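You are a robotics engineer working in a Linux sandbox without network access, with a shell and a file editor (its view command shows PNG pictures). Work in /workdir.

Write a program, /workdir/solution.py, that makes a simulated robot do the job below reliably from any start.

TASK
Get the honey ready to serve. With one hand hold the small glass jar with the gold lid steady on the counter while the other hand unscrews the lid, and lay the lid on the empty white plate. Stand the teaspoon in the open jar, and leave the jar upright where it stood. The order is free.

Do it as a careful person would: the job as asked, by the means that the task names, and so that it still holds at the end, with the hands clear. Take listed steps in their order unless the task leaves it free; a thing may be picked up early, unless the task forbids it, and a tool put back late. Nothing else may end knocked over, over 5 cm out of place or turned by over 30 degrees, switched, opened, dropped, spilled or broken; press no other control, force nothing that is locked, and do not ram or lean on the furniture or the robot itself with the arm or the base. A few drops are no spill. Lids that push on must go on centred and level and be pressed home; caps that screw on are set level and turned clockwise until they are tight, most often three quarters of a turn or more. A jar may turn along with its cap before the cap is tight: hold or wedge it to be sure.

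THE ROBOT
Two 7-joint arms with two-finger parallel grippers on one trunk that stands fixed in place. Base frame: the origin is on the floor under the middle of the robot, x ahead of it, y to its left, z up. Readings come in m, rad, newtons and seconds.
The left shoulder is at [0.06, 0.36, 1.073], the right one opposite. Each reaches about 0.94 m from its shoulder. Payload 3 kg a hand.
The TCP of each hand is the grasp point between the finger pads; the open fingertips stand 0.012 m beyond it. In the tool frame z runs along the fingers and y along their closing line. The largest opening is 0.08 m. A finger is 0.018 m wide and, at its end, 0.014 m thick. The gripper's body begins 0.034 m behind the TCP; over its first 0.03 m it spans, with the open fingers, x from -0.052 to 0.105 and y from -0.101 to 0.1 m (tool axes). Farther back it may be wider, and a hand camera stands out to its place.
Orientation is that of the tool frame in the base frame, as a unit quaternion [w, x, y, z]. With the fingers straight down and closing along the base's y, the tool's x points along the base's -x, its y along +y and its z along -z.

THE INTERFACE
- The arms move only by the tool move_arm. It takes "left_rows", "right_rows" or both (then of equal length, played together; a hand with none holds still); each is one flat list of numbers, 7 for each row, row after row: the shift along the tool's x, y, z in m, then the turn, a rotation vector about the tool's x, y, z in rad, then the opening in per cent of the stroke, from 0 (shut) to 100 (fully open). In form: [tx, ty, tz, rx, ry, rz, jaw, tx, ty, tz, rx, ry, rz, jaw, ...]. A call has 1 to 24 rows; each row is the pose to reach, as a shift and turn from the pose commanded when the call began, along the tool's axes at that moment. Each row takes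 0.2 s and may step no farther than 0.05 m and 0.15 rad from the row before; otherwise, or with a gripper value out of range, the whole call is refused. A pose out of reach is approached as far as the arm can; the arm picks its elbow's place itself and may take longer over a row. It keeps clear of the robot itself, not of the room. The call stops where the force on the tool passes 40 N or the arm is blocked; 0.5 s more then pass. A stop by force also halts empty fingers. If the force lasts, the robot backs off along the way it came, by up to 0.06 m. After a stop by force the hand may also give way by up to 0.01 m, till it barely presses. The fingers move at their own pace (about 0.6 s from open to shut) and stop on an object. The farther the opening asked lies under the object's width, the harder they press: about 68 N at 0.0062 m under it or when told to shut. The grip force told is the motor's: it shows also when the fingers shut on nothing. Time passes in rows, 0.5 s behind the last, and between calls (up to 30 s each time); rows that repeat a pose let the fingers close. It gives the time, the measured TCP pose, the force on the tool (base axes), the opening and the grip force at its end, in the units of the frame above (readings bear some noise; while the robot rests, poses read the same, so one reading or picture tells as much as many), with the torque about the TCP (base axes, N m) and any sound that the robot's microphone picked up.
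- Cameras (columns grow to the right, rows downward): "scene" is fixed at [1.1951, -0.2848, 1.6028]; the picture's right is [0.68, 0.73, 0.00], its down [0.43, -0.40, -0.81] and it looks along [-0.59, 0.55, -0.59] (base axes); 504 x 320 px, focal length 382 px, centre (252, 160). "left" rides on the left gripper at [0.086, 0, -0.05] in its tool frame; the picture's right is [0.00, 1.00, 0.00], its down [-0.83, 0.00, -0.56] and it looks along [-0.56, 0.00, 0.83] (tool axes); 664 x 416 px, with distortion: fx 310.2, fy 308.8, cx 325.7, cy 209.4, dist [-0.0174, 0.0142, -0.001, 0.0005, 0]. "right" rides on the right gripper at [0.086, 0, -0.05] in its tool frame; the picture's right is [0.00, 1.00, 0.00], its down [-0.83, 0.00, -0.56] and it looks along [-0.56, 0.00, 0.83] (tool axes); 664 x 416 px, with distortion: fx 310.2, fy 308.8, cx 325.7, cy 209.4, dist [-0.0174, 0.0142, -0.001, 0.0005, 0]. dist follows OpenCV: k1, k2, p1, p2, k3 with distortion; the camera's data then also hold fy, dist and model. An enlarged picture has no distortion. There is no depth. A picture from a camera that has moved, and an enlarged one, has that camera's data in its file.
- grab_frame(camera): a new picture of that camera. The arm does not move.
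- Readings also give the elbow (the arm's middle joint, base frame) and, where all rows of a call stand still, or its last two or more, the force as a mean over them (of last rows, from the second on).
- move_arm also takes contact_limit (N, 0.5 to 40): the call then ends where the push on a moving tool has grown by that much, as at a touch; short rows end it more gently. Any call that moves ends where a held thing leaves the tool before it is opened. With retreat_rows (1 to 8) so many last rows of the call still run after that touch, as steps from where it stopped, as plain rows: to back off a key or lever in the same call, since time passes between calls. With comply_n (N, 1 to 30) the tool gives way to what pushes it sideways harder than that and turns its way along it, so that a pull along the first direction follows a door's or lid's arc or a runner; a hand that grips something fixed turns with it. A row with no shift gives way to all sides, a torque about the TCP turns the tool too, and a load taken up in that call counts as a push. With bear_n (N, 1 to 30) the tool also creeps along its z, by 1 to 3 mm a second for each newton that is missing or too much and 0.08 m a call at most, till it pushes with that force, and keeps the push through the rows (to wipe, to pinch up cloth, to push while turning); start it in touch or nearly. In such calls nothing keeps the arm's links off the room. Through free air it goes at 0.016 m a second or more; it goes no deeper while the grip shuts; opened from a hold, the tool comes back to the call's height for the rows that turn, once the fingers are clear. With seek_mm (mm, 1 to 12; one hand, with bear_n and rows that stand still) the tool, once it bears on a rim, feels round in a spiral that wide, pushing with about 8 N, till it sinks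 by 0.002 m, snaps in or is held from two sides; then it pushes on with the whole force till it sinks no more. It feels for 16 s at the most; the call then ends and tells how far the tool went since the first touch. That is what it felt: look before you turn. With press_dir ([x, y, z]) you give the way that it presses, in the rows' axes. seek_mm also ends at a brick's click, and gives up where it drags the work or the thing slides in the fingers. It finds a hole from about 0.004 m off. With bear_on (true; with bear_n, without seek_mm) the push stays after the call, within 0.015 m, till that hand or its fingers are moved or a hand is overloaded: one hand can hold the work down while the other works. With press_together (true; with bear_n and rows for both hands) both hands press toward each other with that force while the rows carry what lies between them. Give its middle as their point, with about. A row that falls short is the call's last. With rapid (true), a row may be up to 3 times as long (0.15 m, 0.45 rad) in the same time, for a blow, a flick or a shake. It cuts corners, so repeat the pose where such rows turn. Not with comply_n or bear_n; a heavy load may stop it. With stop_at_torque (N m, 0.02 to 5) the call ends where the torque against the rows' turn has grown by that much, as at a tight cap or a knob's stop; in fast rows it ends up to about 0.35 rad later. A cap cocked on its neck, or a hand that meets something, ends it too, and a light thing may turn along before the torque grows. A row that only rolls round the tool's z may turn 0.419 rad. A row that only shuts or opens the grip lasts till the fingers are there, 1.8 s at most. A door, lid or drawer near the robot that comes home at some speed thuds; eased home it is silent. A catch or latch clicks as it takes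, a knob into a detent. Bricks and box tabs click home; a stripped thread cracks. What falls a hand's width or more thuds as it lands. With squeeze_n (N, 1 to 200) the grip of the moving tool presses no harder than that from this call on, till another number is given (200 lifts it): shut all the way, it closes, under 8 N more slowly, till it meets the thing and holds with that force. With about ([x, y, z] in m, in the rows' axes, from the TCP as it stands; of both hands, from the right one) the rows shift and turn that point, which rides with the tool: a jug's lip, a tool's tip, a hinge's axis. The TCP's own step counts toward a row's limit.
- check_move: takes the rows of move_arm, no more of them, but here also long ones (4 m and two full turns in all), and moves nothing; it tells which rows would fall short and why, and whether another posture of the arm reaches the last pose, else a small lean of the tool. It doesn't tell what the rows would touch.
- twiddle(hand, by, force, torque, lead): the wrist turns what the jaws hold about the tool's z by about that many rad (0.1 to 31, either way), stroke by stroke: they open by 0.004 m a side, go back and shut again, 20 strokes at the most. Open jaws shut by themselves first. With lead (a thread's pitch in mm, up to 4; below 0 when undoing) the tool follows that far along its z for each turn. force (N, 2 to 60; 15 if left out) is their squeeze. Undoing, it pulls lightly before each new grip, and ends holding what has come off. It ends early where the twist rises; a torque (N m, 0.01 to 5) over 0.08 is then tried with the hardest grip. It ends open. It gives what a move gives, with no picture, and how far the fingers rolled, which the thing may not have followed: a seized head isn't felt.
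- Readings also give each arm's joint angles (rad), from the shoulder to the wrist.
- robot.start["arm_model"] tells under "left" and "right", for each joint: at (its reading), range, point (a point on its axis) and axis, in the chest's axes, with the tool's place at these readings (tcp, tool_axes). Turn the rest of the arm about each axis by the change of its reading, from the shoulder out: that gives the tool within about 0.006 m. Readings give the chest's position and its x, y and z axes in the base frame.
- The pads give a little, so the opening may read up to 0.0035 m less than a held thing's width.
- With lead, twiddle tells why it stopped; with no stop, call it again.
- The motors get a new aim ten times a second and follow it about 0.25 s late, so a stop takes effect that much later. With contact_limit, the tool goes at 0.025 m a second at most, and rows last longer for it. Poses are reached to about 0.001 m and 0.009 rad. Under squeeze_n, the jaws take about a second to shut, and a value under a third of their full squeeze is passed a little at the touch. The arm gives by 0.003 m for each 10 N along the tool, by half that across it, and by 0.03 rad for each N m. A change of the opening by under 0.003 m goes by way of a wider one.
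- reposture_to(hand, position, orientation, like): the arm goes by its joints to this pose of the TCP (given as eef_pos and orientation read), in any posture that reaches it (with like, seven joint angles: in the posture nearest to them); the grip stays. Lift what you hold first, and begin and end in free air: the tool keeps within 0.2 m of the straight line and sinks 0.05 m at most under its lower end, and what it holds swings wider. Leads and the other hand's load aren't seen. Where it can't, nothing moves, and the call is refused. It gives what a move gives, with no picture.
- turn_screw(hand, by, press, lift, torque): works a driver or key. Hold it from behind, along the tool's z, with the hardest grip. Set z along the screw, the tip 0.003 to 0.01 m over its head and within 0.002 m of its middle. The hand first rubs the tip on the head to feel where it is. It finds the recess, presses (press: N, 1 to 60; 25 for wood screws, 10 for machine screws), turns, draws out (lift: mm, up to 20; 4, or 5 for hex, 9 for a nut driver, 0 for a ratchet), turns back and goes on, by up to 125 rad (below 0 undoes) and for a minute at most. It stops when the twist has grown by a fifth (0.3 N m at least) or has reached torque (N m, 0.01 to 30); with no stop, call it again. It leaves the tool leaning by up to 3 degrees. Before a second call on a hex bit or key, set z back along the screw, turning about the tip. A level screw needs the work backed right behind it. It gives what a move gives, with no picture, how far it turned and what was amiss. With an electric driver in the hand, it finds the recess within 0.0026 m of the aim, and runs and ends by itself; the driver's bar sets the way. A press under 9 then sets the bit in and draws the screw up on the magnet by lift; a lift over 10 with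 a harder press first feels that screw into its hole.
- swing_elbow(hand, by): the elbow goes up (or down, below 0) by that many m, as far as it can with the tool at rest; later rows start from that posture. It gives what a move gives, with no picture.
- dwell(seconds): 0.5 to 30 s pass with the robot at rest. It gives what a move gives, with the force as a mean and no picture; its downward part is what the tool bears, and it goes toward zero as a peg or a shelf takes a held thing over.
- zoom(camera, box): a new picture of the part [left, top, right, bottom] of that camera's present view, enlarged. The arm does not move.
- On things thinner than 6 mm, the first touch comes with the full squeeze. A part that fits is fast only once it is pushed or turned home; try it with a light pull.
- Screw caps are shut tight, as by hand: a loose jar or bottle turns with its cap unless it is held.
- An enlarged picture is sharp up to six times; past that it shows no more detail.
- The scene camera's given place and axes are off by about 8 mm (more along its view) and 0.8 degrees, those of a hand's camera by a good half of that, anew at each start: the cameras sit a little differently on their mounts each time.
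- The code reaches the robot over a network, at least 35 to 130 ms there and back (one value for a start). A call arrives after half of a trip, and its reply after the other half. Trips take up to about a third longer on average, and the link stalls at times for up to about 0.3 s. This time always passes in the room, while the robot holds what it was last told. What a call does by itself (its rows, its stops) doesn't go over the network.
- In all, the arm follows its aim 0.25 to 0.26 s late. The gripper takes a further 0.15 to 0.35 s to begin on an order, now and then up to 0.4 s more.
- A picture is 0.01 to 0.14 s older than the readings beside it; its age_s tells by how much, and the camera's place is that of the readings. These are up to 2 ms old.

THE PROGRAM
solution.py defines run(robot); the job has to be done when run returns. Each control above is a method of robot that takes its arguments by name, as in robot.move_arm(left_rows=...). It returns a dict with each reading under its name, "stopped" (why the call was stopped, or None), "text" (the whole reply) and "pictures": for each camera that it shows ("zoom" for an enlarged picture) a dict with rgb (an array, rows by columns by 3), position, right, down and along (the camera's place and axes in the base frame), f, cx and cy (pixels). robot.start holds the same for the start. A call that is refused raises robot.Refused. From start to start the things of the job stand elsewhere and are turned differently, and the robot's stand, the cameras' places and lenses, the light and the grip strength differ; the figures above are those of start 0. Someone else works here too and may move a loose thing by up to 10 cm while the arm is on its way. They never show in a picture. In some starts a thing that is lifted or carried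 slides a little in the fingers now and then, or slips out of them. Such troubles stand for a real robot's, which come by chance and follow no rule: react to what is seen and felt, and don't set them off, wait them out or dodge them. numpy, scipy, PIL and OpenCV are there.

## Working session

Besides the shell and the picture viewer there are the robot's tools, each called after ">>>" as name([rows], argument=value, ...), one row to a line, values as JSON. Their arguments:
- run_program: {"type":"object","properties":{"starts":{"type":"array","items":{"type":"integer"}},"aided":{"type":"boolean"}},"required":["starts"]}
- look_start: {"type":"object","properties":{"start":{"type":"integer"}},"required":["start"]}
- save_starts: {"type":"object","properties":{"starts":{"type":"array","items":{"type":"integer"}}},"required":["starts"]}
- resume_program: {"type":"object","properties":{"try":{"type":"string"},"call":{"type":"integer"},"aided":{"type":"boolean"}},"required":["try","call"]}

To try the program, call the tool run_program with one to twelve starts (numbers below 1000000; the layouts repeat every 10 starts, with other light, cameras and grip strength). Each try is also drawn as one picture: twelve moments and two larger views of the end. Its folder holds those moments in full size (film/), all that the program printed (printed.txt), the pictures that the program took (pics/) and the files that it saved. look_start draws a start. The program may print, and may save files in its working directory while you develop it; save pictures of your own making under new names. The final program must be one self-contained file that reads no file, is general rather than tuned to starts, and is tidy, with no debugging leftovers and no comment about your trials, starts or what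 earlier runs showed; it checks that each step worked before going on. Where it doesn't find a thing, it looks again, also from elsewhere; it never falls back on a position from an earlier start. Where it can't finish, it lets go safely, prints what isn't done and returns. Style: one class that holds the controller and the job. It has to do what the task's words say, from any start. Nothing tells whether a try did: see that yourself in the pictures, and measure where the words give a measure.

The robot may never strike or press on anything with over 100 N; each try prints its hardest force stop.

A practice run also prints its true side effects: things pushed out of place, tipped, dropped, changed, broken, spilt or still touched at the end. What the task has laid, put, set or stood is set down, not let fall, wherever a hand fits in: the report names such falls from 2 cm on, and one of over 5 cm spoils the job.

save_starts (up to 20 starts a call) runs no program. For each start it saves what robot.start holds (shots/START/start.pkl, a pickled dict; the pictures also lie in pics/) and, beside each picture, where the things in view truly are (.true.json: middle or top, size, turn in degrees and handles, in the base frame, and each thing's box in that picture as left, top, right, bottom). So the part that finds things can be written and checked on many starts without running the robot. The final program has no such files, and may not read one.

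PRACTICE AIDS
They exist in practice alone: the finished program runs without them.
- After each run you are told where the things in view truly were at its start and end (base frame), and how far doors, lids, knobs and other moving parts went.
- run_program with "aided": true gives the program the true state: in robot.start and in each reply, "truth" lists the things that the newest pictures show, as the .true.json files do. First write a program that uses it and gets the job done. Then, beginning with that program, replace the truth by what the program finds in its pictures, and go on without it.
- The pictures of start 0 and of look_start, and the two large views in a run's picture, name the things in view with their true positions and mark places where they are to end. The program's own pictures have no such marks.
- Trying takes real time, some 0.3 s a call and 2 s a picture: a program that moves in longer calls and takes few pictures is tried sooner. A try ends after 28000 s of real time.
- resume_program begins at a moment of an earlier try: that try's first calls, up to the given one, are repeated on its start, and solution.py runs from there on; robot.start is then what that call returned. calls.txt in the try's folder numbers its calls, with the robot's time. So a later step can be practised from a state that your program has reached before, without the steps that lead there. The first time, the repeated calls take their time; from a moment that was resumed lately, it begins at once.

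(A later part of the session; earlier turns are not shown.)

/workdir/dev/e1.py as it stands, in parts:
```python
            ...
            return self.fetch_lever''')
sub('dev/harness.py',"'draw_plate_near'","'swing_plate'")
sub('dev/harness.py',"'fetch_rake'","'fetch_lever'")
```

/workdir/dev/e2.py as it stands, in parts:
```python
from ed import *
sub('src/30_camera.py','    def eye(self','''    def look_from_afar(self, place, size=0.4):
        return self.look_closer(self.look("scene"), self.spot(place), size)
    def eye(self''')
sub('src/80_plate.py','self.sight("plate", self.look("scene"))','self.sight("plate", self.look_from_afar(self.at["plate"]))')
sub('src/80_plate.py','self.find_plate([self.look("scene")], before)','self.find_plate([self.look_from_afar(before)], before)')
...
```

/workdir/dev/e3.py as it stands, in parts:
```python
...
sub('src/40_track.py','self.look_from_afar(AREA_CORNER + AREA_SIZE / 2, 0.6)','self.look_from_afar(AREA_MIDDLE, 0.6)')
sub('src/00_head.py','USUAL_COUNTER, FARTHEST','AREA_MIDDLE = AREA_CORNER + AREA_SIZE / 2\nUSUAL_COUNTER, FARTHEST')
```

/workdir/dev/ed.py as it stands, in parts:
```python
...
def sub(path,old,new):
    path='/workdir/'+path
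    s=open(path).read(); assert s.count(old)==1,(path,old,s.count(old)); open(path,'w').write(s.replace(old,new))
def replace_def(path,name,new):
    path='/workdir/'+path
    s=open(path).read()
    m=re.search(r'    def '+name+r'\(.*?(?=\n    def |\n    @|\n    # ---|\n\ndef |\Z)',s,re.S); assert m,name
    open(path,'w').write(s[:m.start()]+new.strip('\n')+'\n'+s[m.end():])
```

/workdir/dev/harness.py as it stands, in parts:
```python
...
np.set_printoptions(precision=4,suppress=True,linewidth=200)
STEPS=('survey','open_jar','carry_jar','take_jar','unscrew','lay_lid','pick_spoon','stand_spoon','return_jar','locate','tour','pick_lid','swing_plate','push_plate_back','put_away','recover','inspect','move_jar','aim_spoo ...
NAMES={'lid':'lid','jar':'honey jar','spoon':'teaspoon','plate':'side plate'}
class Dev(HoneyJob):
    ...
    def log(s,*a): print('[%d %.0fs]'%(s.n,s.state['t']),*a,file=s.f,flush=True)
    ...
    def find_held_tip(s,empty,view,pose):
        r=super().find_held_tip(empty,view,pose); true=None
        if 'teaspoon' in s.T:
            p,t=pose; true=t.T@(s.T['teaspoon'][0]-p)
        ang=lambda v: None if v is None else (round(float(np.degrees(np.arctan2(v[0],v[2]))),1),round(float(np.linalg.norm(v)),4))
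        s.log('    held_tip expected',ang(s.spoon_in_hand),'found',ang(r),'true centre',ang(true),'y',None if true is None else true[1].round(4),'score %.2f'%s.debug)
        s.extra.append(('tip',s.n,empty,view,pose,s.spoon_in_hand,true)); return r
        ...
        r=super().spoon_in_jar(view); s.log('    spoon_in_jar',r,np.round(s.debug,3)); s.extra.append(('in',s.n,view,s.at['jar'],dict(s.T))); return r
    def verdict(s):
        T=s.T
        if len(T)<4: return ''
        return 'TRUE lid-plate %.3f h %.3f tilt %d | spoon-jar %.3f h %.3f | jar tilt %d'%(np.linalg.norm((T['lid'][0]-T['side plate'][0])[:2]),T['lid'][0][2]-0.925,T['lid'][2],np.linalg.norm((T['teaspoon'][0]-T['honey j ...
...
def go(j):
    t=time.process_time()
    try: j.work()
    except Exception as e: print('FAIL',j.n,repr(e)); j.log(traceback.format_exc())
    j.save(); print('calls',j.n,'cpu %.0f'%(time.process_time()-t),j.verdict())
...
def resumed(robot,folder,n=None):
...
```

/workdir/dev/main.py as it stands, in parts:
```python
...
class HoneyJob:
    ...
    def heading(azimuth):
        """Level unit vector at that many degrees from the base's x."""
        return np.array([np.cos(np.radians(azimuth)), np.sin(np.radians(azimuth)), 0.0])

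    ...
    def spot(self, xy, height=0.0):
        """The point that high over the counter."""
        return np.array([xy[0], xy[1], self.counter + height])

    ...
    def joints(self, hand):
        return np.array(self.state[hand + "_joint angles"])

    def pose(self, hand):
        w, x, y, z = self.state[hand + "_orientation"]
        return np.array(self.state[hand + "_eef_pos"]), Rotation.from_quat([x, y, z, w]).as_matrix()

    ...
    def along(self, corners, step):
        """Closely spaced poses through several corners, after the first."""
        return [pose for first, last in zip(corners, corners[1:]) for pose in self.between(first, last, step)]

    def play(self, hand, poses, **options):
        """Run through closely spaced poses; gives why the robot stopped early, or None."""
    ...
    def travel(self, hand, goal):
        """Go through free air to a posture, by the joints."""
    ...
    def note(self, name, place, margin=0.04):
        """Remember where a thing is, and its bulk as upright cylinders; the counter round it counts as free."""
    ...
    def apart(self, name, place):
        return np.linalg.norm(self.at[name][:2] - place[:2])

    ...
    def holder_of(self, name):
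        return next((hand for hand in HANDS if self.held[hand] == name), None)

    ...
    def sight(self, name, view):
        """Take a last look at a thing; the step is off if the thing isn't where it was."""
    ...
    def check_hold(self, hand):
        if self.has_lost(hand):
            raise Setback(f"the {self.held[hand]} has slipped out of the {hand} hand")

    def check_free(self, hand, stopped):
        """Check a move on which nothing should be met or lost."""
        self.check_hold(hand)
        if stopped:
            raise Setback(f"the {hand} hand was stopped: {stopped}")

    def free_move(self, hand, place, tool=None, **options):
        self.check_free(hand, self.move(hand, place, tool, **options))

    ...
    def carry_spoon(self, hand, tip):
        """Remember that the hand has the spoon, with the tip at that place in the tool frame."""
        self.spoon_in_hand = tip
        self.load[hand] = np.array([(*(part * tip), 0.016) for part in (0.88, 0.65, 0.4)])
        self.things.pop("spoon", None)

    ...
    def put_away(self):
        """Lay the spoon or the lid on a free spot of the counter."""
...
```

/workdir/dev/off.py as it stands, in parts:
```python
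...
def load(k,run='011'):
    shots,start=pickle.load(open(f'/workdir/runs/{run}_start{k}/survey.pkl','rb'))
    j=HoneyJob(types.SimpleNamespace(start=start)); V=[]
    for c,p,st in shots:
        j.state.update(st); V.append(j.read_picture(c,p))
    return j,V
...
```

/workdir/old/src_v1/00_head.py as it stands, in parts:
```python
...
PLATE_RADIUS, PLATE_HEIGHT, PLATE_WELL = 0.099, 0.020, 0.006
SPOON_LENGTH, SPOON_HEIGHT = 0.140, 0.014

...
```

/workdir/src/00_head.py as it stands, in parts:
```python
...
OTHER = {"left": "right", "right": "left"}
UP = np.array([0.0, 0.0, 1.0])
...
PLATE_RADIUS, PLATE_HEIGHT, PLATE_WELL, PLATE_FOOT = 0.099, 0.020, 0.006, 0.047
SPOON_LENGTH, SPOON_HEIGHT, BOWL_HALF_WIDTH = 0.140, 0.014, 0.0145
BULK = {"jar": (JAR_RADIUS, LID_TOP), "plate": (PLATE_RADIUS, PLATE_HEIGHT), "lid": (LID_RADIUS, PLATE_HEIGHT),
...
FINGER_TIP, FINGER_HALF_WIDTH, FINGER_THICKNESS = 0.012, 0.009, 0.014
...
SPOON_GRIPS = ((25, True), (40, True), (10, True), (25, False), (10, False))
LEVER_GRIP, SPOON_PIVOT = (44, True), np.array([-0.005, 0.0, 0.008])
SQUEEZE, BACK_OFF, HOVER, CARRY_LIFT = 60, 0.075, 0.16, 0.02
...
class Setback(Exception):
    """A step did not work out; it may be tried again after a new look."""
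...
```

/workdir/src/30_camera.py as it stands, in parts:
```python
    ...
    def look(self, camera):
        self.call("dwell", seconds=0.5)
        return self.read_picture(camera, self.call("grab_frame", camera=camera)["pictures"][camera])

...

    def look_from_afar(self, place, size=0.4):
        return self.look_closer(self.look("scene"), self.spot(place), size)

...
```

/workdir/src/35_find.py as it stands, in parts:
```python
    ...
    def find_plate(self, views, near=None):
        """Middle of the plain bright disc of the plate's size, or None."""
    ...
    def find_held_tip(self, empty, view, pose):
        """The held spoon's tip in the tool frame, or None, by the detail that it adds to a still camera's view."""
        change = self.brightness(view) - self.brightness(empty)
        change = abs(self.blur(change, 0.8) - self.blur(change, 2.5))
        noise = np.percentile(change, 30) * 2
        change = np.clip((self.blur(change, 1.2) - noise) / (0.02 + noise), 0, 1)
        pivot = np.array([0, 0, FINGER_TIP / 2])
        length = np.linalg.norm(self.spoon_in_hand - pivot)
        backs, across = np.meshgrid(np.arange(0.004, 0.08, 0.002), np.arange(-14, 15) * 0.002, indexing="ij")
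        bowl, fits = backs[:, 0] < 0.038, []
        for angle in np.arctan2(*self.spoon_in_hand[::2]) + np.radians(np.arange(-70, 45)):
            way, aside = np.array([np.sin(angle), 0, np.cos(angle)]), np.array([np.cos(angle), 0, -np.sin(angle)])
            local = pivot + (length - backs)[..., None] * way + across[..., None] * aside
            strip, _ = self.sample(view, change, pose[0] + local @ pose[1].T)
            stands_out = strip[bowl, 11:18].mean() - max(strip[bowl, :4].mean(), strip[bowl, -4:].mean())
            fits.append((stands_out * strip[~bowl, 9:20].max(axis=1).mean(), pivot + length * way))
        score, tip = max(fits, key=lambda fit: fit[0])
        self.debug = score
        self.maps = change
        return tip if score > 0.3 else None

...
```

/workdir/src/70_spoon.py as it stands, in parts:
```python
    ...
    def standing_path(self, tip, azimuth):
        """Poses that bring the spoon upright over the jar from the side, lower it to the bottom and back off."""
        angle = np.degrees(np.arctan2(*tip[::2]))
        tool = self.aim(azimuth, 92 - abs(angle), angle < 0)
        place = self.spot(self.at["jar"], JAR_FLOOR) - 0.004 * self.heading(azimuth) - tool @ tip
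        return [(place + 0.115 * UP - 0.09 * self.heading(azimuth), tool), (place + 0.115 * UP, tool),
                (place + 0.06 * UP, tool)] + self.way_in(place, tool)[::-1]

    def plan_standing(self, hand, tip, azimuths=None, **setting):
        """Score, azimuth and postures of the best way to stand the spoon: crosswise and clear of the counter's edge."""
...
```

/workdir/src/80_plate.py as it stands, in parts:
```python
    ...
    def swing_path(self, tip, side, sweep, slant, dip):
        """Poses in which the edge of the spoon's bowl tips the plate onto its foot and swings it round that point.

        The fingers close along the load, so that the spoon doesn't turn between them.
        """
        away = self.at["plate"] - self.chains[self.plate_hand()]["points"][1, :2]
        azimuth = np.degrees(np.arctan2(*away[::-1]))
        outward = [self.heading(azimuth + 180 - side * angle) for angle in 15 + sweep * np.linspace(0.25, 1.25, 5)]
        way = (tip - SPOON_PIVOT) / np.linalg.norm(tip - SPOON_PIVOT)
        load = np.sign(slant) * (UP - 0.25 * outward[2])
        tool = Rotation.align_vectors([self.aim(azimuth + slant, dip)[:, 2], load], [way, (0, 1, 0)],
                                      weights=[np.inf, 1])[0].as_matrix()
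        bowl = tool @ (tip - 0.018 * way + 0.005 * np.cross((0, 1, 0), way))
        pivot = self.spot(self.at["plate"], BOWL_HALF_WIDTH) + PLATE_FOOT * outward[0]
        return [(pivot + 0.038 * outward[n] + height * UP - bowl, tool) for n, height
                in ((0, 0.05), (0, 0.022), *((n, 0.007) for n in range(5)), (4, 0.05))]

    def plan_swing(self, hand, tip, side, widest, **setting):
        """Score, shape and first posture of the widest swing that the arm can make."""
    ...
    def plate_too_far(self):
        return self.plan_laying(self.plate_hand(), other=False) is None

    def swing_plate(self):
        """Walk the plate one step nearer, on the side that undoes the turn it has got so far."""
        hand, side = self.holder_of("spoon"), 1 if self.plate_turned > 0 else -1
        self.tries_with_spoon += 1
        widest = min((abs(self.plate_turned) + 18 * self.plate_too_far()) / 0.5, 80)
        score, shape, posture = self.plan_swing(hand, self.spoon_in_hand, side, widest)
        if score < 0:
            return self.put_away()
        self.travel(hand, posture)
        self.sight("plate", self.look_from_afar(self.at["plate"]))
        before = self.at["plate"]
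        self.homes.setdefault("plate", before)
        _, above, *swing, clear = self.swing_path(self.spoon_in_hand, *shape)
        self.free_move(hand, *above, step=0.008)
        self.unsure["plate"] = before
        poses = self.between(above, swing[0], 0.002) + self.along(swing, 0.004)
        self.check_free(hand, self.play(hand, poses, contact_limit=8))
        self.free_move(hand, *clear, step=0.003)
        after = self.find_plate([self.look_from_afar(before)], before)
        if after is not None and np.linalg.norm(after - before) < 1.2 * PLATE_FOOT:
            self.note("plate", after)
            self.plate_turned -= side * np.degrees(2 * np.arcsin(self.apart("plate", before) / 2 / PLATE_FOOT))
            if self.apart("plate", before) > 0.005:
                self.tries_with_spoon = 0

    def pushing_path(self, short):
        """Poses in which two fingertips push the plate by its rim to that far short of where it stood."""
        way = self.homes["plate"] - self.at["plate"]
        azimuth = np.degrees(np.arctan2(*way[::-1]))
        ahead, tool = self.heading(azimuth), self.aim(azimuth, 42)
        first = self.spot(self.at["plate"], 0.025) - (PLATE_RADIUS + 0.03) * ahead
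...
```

```bash
cd /workdir && awk '/^\[59 /,/^\[96 /' runs/041_start22/log.txt | cut -c1-200; awk '/^\[196 /,/^\[221 /' runs/041_start22/log.txt | cut -c1-200; grep -E "^\[(7[0-9]|8[0-9]) " runs/039_start2/log.txt | cut -c1-200 | head -30
```

```text
[59 115s]     find_lid 1 -> [0.6792 0.1617] score [0.92 0.73] err mm [-0.8 -0.3]
[59 115s] == fetch_lever [] 
[59 115s] == pick_spoon ['left', (44, True)] 
[60 119s] reposture_to left {} p [0.6888 0.1669 1.1239] F [0.1, 0.6, -0.6] T [0.0, 0.04, 0.01] w 0.08 clr [0.188 0.071] 
[61 121s] reposture_to left {} p [0.6967 0.1181 1.1059] F [-0.1, -0.9, 0.2] T [-0.01, -0.01, -0.03] w 0.08 clr [0.171 0.068] 
[62 124s] reposture_to left {} p [0.687  0.0308 1.0912] F [-0.2, 0.8, -0.5] T [0.0, -0.05, 0.0] w 0.08 clr [0.159 0.063] 
[63 126s] reposture_to left {} p [ 0.6525 -0.0397  1.0759] F [0.4, -0.6, -1.3] T [-0.02, -0.03, 0.0] w 0.08 clr [0.169 0.114] 
[65 128s]     find_spoon 1 -> [  0.676  -0.07  307.   ] score 4.22 err mm [-1.  1.]
[66 132s] move_arm left {} p [ 0.6503 -0.0351  0.9986] F [0.1, -0.6, -0.6] T [-0.03, -0.01, 0.01] w 0.0297 clr [0.087 0.05 ] 
[67 133s] move_arm left {} p [ 0.6485 -0.0348  0.9643] F [-0.2, 0.7, -0.7] T [-0.01, -0.05, -0.02] w 0.0297 clr [0.074 0.016] 
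[68 138s] move_arm left {'contact_limit': 2.5} p [ 0.6493 -0.035   0.9403] F [0.6, -0.3, -0.2] T [0.0, -0.01, -0.02] w 0.0297 clr [ 0.051 -0.001] ['stopped in row 19 (left hand): the force on the tool
[69 140s] move_arm left {'squeeze_n': 6} p [ 0.6492 -0.0351  0.9403] F [0.5, 0.0, -0.1] T [0.01, 0.01, -0.02] w 0.0085 clr [ 0.05  -0.009] 
[70 142s] move_arm left {'squeeze_n': 60} p [ 0.6492 -0.0351  0.9404] F [0.4, 1.3, 0.9] T [0.0, 0.03, 0.01] w 0.0074 clr [ 0.05  -0.009] 
[71 144s] move_arm left {} p [ 0.6485 -0.0347  0.9992] F [0.1, 0.0, -0.8] T [0.02, 0.01, -0.03] w 0.0074 clr [0.087 0.049] 
[71 144s]    TRUTH teaspoon [ 0.676 -0.071  0.991] -53.0 1
[71 144s] == swing_plate [] 
[72 146s] reposture_to left {} p [ 0.6509 -0.1103  1.0243] F [-0.3, 0.7, -0.2] T [0.0, 0.03, -0.04] w 0.0074 clr [0.119 0.065] 
[72 146s]    TRUTH teaspoon [ 0.681 -0.144  1.012] -45.0 22
[73 148s] reposture_to left {} p [ 0.7712 -0.0681  1.0457] F [0.4, -0.5, -0.2] T [0.01, 0.01, -0.02] w 0.0074 clr [0.069 0.066] 
[73 148s]    TRUTH teaspoon [ 0.809 -0.089  1.029] -21.0 54
[74 150s] reposture_to left {} p [0.9546 0.1701 1.046 ] F [-0.5, -0.4, -1.6] T [-0.04, -0.02, -0.03] w 0.0074 clr [0.056 0.025] 
[74 150s]    TRUTH teaspoon [0.991 0.167 1.018] 7.0 96
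[75 150s]    TRUTH teaspoon [0.991 0.167 1.02 ] 7.0 96
[77 150s]     find_plate 1 -> [1.112 0.196] score [0.37 0.64] err mm [0. 0.]
[78 152s] move_arm left {} p [0.9539 0.1696 1.0185] F [-1.3, 1.8, -0.7] T [-0.01, 0.01, 0.05] w 0.0074 clr [ 0.039 -0.004] 
[78 152s]    TRUTH teaspoon [0.991 0.166 0.991] 8.0 96
[79 156s] move_arm left {'contact_limit': 8} p [0.9671 0.1493 1.0052] F [0.7, -0.5, 0.3] T [-0.01, -0.09, -0.04] w 0.0068 clr [ 0.025 -0.016] 
[79 156s]    TRUTH teaspoon [1.005 0.148 0.979] 10.0 93
[80 160s] move_arm left {} p [0.9666 0.1514 1.0468] F [-0.5, 0.4, -0.4] T [0.01, 0.01, -0.01] w 0.0068 clr [0.048 0.024] 
[80 160s]    TRUTH teaspoon [1.004 0.15  1.021] 10.0 93
[83 161s]     find_plate 1 -> [1.112 0.196] score [0.37 0.64] err mm [0. 0.]
[83 161s] == swing_plate [] 
[84 164s] reposture_to left {} p [0.9492 0.1281 1.0505] F [-0.6, 0.2, 0.3] T [0.03, -0.02, -0.01] w 0.0068 clr [0.049 0.035] 
[84 164s]    TRUTH teaspoon [0.988 0.123 1.027] 4.0 91
[85 164s] reposture_to left {} p [0.9411 0.1333 1.0534] F [0.5, -0.1, -0.4] T [0.02, 0.03, -0.01] w 0.0068 clr [0.052 0.04 ] 
[85 164s]    TRUTH teaspoon [0.98  0.127 1.03 ] 3.0 91
[86 165s] reposture_to left {} p [0.9544 0.169  1.0467] F [-0.3, 0.1, 0.1] T [0.02, 0.05, 0.0] w 0.0068 clr [0.056 0.025] 
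[86 165s]    TRUTH teaspoon [0.992 0.167 1.02 ] 10.0 93
[89 166s]     find_plate 1 -> [1.112 0.196] score [0.37 0.65] err mm [0. 0.]
[90 168s] move_arm left {} p [0.9547 0.1706 1.0202] F [-0.5, -0.3, 0.3] T [0.03, 0.0, 0.0] w 0.0068 clr [ 0.041 -0.   ] 
[90 168s]    TRUTH teaspoon [0.992 0.169 0.994] 10.0 93
[91 172s] move_arm left {'contact_limit': 8} p [0.9656 0.1493 1.0041] F [-0.2, 0.3, 1.7] T [0.04, -0.12, 0.1] w 0.0068 clr [ 0.023 -0.016] 
[91 172s]    TRUTH teaspoon [1.003 0.15  0.979] 13.0 90
[92 176s] move_arm left {} p [0.968  0.1514 1.046 ] F [-0.4, 0.4, -0.1] T [0.0, 0.01, 0.0] w 0.007 clr [0.048 0.025] 
[92 176s]    TRUTH teaspoon [1.004 0.151 1.019] 12.0 91
[95 177s]     find_plate 1 -> [1.112 0.196] score [0.37 0.64] err mm [0. 0.]
[95 177s] == put_away [] 
[96 179s] reposture_to left {} p [0.899  0.0166 1.0438] F [-0.6, 0.1, -0.1] T [-0.01, 0.0, 0.01] w 0.007 clr [0.047 0.046] 
[196 393s] move_arm left {} p [ 0.727  -0.0364  1.    ] F [0.4, -0.7, -0.5] T [-0.02, 0.02, -0.02] w 0.0076 clr [0.102 0.051] 
[196 393s]    TRUTH teaspoon [ 0.774 -0.039  0.975] -3.0 21
[196 393s] == swing_plate [] 
[197 396s] reposture_to left {} p [ 0.7584 -0.0233  1.0432] F [-0.7, -1.0, -0.5] T [0.01, 0.01, 0.0] w 0.0076 clr [0.137 0.054] 
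[197 396s]    TRUTH teaspoon [ 0.792 -0.024  1.002] 3.0 47
[198 397s] reposture_to left {} p [ 0.7791 -0.0247  1.0493] F [-0.6, -0.4, -0.3] T [0.02, 0.0, 0.03] w 0.0076 clr [0.125 0.05 ] 
[198 397s]    TRUTH teaspoon [ 0.81  -0.032  1.006] -6.0 58
[199 400s] reposture_to left {} p [0.9542 0.1699 1.0478] F [-0.5, 0.4, -0.5] T [-0.01, 0.03, 0.05] w 0.0071 clr [0.058 0.027] 
[199 400s]    TRUTH teaspoon [0.993 0.151 1.022] -17.0 103
[202 401s]     find_plate 1 -> [1.112 0.196] score [0.37 0.54] err mm [1. 0.]
[203 402s] move_arm left {} p [0.9543 0.1695 1.0188] F [-1.3, 0.6, 0.9] T [0.04, 0.02, -0.02] w 0.0071 clr [ 0.041 -0.002] 
[203 402s]    TRUTH teaspoon [0.99  0.151 0.995] -17.0 103
[204 406s] move_arm left {'contact_limit': 8} p [0.9671 0.1513 1.0055] F [-0.2, 0.6, 3.5] T [-0.01, -0.17, -0.01] w 0.0071 clr [ 0.026 -0.015] 
[204 406s]    TRUTH side plate [1.103 0.202 0.935] 125.0 0
[204 406s]    TRUTH teaspoon [1.004 0.136 0.984] -11.0 101
[205 410s] move_arm left {} p [0.967  0.1494 1.0462] F [0.0, -0.2, -1.1] T [-0.02, 0.04, 0.02] w 0.0072 clr [0.048 0.025] 
[205 410s]    TRUTH teaspoon [1.004 0.134 1.024] -12.0 100
[208 411s]     find_plate 1 -> [1.104 0.202] score [0.36 0.58] err mm [1. 0.]
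[208 411s] == swing_plate [] 
[209 414s] reposture_to left {} p [0.9177 0.0437 1.0792] F [1.2, 0.2, -0.6] T [-0.02, 0.0, 0.04] w 0.0072 clr [0.058 0.07 ] 
[209 414s]    TRUTH teaspoon [0.95  0.024 1.053] -19.0 101
[210 416s] reposture_to left {} p [0.9122 0.0764 1.0769] F [-0.4, -0.4, -0.5] T [-0.01, 0.0, 0.01] w 0.0072 clr [0.057 0.072] 
[210 416s]    TRUTH teaspoon [0.947 0.065 1.049] -6.0 88
[211 417s] reposture_to left {} p [0.9598 0.2177 1.0404] F [-0.2, 0.6, -0.8] T [-0.03, -0.01, 0.03] w 0.0072 clr [0.056 0.025] 
[211 417s]    TRUTH teaspoon [0.998 0.215 1.015] 8.0 81
[214 418s]     find_plate 1 -> [1.104 0.202] score [0.34 0.64] err mm [1. 0.]
[215 420s] move_arm left {} p [0.9595 0.2195 1.013 ] F [-0.6, -0.3, -0.1] T [0.03, 0.01, -0.03] w 0.0071 clr [ 0.036 -0.001] 
[215 420s]    TRUTH teaspoon [0.997 0.217 0.987] 8.0 81
[216 424s] move_arm left {'contact_limit': 8} p [0.9864 0.2328 0.9973] F [-1.1, 0.0, 2.3] T [0.01, -0.15, 0.04] w 0.0072 clr [ 0.045 -0.016] 
[216 424s]    TRUTH teaspoon [1.025 0.23  0.972] 8.0 81
[217 428s] move_arm left {} p [0.9842 0.2348 1.0404] F [1.2, -0.3, 0.4] T [-0.01, 0.01, -0.02] w 0.0072 clr [0.075 0.024] 
[217 428s]    TRUTH teaspoon [1.022 0.232 1.015] 8.0 81
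[220 429s]     find_plate 1 -> [1.104 0.202] score [0.32 0.63] err mm [1. 0.]
[220 429s] == swing_plate [] 
[221 431s] reposture_to left {} p [0.9774 0.1942 1.053 ] F [-0.3, 0.2, 0.2] T [0.02, 0.04, -0.04] w 0.0072 clr [0.053 0.034] 
[70 144s] reposture_to left {} p [0.9654 0.2118 1.0406] F [-0.6, -1.0, 0.1] T [-0.01, 0.01, -0.01] w 0.0069 clr [0.116 0.024] 
[70 144s]    TRUTH teaspoon [1.001 0.221 1.016] 26.0 77
[71 145s] move_arm left {} p [0.9659 0.2138 1.0406] F [-0.1, -0.4, -0.5] T [0.03, -0.04, -0.03] w 0.0069 clr [0.118 0.027] 
[71 145s]    TRUTH teaspoon [1.001 0.223 1.016] 26.0 77
[72 146s] move_arm left {} p [0.9661 0.212  1.0127] F [-0.1, -0.7, -0.5] T [0.0, -0.01, 0.02] w 0.0069 clr [ 0.091 -0.001] 
[72 146s]    TRUTH teaspoon [1.001 0.222 0.988] 27.0 77
[73 148s] move_arm left {'contact_limit': 7} p [0.9648 0.2131 1.0017] F [-0.5, -1.2, 2.9] T [0.05, -0.25, -0.07] w 0.0069 clr [ 0.079 -0.013] 
[73 148s]    TRUTH teaspoon [1.001 0.222 0.978] 26.0 76
[76 152s] move_arm left {'contact_limit': 7} p [0.9858 0.2271 0.9987] F [-0.9, -0.4, 3.5] T [0.06, -0.24, -0.02] w 0.0063 clr [ 0.071 -0.016] 
[76 152s]    TRUTH side plate [1.104 0.19  0.935] 99.0 0
[76 152s]    TRUTH teaspoon [1.022 0.236 0.975] 25.0 76
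[79 155s] move_arm left {} p [0.9856 0.227  1.0094] F [-0.1, 0.4, 1.0] T [0.01, 0.01, -0.05] w 0.0067 clr [ 0.079 -0.006] 
[79 155s]    TRUTH teaspoon [1.021 0.236 0.985] 26.0 75
[80 157s] move_arm left {} p [0.9863 0.2278 1.0406] F [-0.7, 0.6, -0.7] T [0.0, 0.02, 0.02] w 0.0067 clr [0.091 0.026] 
[80 157s]    TRUTH teaspoon [1.022 0.237 1.017] 26.0 76
[83 160s] move_arm left {} p [0.9445 0.164  1.047 ] F [-0.6, -0.3, 0.2] T [-0.04, 0.01, -0.02] w 0.0067 clr [0.122 0.027] 
[83 160s]    TRUTH teaspoon [0.981 0.16  1.022] 6.0 95
[84 162s] move_arm left {} p [0.9449 0.162  1.0198] F [-0.6, 0.6, -0.8] T [-0.01, 0.0, -0.01] w 0.0067 clr [ 0.097 -0.002] 
[84 162s]    TRUTH teaspoon [0.981 0.158 0.994] 6.0 95
[85 164s] move_arm left {'contact_limit': 7} p [0.9442 0.1624 1.0077] F [0.2, -0.1, 3.5] T [-0.01, -0.29, -0.01] w 0.0067 clr [ 0.085 -0.012] 
[85 164s]    TRUTH teaspoon [0.981 0.158 0.983] 6.0 95
[88 168s] move_arm left {'contact_limit': 7} p [0.9595 0.143  1.0055] F [0.9, 1.4, 3.8] T [0.07, -0.19, 0.09] w 0.0067 clr [ 0.078 -0.015] 
[88 168s]    TRUTH side plate [1.101 0.193 0.935] 104.0 0
[88 168s]    TRUTH teaspoon [0.996 0.14  0.981] 8.0 94
```

```bash
cd /workdir/dev && cat > e4.py <<'EOF'
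from ed import *
sub('src/00_head.py','np.array([-0.005, 0.0, 0.008])','np.array([0.0, 0.0, 0.006])')
sub('src/35_find.py','''        pivot = np.array([0, 0, FINGER_TIP / 2])
        length = np.linalg.norm(self.spoon_in_hand - pivot)''','''        length = np.linalg.norm(self.spoon_in_hand - SPOON_PIVOT)''')
sub('src/35_find.py','local = pivot +','local = SPOON_PIVOT +')
sub('src/35_find.py','mean(), pivot + length','mean(), SPOON_PIVOT + length')
replace_def('src/70_spoon.py','aim_spoon','''
    def sight_tip(self, hand, empty, view):
        """See how the spoon lies in the fingers; gives how far its tip is from where it was thought to be."""
        expected, tip = self.spoon_in_hand, self.find_held_tip(empty, view, self.pose(hand))
        self.check_hold(hand)
        if tip is None:
            raise Setback("the spoon is not to be seen in the hand")
        self.carry_spoon(hand, tip)
        return np.linalg.norm(tip - expected)

    def aim_spoon(self, hand, azimuth):
        """Bring the tip over the jar's mouth, as the other hand's camera sees it; gives the pose at the bottom."""
        empty = self.look(OTHER[hand])
        self.sight("jar", empty)
        for _ in range(3):
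            self.free_move(hand, *self.standing_path(self.spoon_in_hand, azimuth)[1])
            surprise = self.sight_tip(hand, empty, self.look(OTHER[hand]))
            if self.plan_standing(hand, self.spoon_in_hand, [azimuth], start=self.joints(hand))[0] < 0:
                raise Setback("the spoon has turned too far in the fingers")
            if surprise < 0.015:
                return self.standing_path(self.spoon_in_hand, azimuth)[3]
        raise Setback("the spoon keeps turning in the fingers")
''')
sub('src/80_plate.py','''        bowl = tool @ (tip - 0.018 * way + 0.005 * np.cross((0, 1, 0), way))
        pivot = self.spot(self.at["plate"], BOWL_HALF_WIDTH) + PLATE_FOOT * outward[0]
        return [(pivot + 0.038 * outward[n] + height * UP - bowl, tool) for n, height
                in ((0, 0.05), (0, 0.022), *((n, 0.007) for n in range(5)), (4, 0.05))]
''','''        bowl = tool @ (tip - 0.014 * way + 0.003 * np.cross((0, 1, 0), way))
        arc = [self.spot(self.at["plate"]) + PLATE_FOOT * outward[0] + 0.042 * out - bowl for out in outward]
        places = ([arc[0] + 0.055 * UP - 0.1 * self.heading(azimuth), arc[0] + 0.04 * UP]
                  + [place + 0.017 * UP for place in arc] + [arc[-1] + 0.045 * UP])
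        return [(place, tool) for place in places]
''')
sub('src/00_head.py','SPOON_LENGTH, SPOON_HEIGHT, BOWL_HALF_WIDTH = 0.140, 0.014, 0.0145','SPOON_LENGTH, SPOON_HEIGHT = 0.140, 0.014')
replace_def('src/80_plate.py','swing_plate','''
    def swing_plate(self):
        """Walk the plate one step nearer, on the side that undoes the turn it has got so far."""
        hand, side, seen_at = self.holder_of("spoon"), 1 if self.plate_turned > 0 else -1, self.at["plate"]
        self.tries_with_spoon += 1
        widest = min((abs(self.plate_turned) + 20 * self.plate_too_far()) / 0.7, 80)
        score, shape, posture = self.plan_swing(hand, self.spoon_in_hand, side, widest)
        if score < 0:
            return self.put_away()
        self.travel(hand, posture)
        empty = self.look_from_afar(seen_at)
        self.sight("plate", empty)
        self.free_move(hand, *self.swing_path(self.spoon_in_hand, *shape)[1], step=0.015)
        self.sight_tip(hand, empty, self.look_from_afar(seen_at))
        score, shape, _ = self.plan_swing(hand, self.spoon_in_hand, side, widest, start=self.joints(hand))
        if score < 0:
            raise Setback("the spoon has turned too far in the fingers")
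        before = self.unsure["plate"] = self.at["plate"]
        self.homes.setdefault("plate", before)
        _, above, *swing, clear = self.swing_path(self.spoon_in_hand, *shape)
        self.free_move(hand, *above, step=0.008, turn=0.06)
        self.check_free(hand, self.play(hand, self.along([above, *swing], 0.004), contact_limit=8))
        self.free_move(hand, *clear, step=0.003)
        after = self.find_plate([self.look_from_afar(before)], before)
        if after is not None and np.linalg.norm(after - before) < 1.4 * PLATE_FOOT:
            self.note("plate", after)
            self.plate_turned -= side * np.degrees(2 * np.arcsin(self.apart("plate", before) / 2 / PLATE_FOOT))
            if self.apart("plate", before) > 0.005:
                self.tries_with_spoon = 0
''')
sub('src/30_camera.py','size=0.4):','size=0.34):')
sub('dev/harness.py',"    def verdict(s):","""    def plan_swing(s,*a,**k):
        r=super().plan_swing(*a,**k)
        if s.tag=='swing_plate': s.log('    plan_swing',np.round(r[0],2),np.round(r[1]),'turned %.0f'%s.plate_turned)
        return r
    def verdict(s):""")
EOF
python3 e4.py && bash build.sh; python3 -c "
import pickle
print(sorted(pickle.load(open('/workdir/runs/041_start22/snaps.pkl','rb')))[:12])"
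cat > ../solution.py <<'EOF'
import sys; sys.path.insert(0,'/workdir/dev')
from harness import *
def run(robot): go(resumed(robot,'041_start22',71))
EOF
```

```text
[0, 9, 38, 40, 55, 59, 71, 83, 95, 105, 111, 123]
```

>>> resume_program(try="041_start22", call=71, aided=true)

```text
start 22: the program ran to its end; ended at 415 s after 140 calls; force stops 0; side effects: none; picture: runs/042_start22/film.png
truly, at the start (base frame, m): honey jar middle [0.844, 0.137, 0.973], turned -74.0 degrees; side plate middle [1.112, 0.196, 0.935], turned 111.0 degrees; teaspoon middle [0.677, -0.071, 0.932], turned -54.0 degrees; honey jar top [0.844, 0.137, 0.929], turned -74.0 degrees; lid middle [0.844, 0.137, 1.017], turned -74.0 degrees
truly, at the end (base frame, m): honey jar middle [0.844, 0.137, 0.973], turned -75.0 degrees; side plate middle [1.112, 0.196, 0.935], turned 111.0 degrees; teaspoon middle [0.704, 0.456, 0.932], turned -41.0 degrees; honey jar top [0.844, 0.137, 0.929], turned -75.0 degrees
truly, parts that move: middle unit top drawer slides from 0 (shut) to 480 (open) mm: 0 at the start, 0 to 0 on the way, 0 at the end
Setback: the spoon is not to be seen in the hand
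Setback: the spoon is not to be seen in the hand
Setback: the spoon is not to be seen in the hand
Setback: the spoon is not to be seen in the hand
Setback: the spoon has slipped out of the left hand
Setback: the spoon has slipped out of the left hand
Setback: there is no better spot for the jar
Setback: there is no better spot for the jar
Setback: there is no better spot for the jar
Setback: there is no better spot for the jar
Not done: unscrewing the lid; laying the lid on the plate; standing the spoon in the jar; leaving the jar where it stood; a last look at it all.
calls 211 cpu 44 TRUE lid-plate 0.274 h 0.092 tilt 0 | spoon-jar 0.348 h 0.007 | jar tilt 0
```

```bash
cd /workdir; ls; ls src dev; wc -l src/*.py; cat solution.py; ls runs | tail -20
```

```text
dev
old
pics
runs
shots
solution.py
src
start0
dev:
__pycache__
bare_0.pkl
bare_1.pkl
bare_2.pkl
bare_3.pkl
bare_4.pkl
bare_5.pkl
bare_6.pkl
bare_7.pkl
bare_8.pkl
bare_9.pkl
build.sh
cal_011_0.pkl
cal_011_1.pkl
cal_011_2.pkl
cal_011_3.pkl
cal_011_4.pkl
cal_011_5.pkl
cal_011_6.pkl
cal_011_7.pkl
cal_011_8.pkl
cal_011_9.pkl
e1.py
e2.py
e3.py
e4.py
ed.py
harness.py
kin.py
m.png
m_left.png
m_right.png
m_scene.png
main.py
mont.py
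o1.txt
o2.txt
off.py
overlay.py
proto.py
showsurvey.py
spoonfeat.pkl
study1.py
t1.py
t10.py
t11.py
t12.py
t13.py
t14.py
t15.py
t16.py
t17.py
t18.py
t19.py
t2.py
t20.py
t21.py
t22.py
t23.py
t24.py
t25.py
t26.py
t27.py
t28.py
t29.py
t3.py
t4.py
t5.py
t6.py
t7.py
t8.py
t9.py
util.py

src:
00_head.py
10_kin.py
20_motion.py
30_camera.py
35_find.py
40_track.py
50_handle.py
60_jar.py
70_spoon.py
80_plate.py
90_job.py
   79 src/00_head.py
  172 src/10_kin.py
  129 src/20_motion.py
  146 src/30_camera.py
  242 src/35_find.py
  146 src/40_track.py
   98 src/50_handle.py
  198 src/60_jar.py
  125 src/70_spoon.py
  107 src/80_plate.py
   85 src/90_job.py
 1527 total
import sys; sys.path.insert(0,'/workdir/dev')
from harness import *
def run(robot): go(resumed(robot,'041_start22',71))
026_start2
027_start16
027_start2
028_start2
029_start2
030_start2
031_start2
033_start2
034_start2
035_start2
036_start2
037_start2
038_start2
039_start2
040_start12
040_start2
041_start2
041_start22
041_start32
042_start22
```

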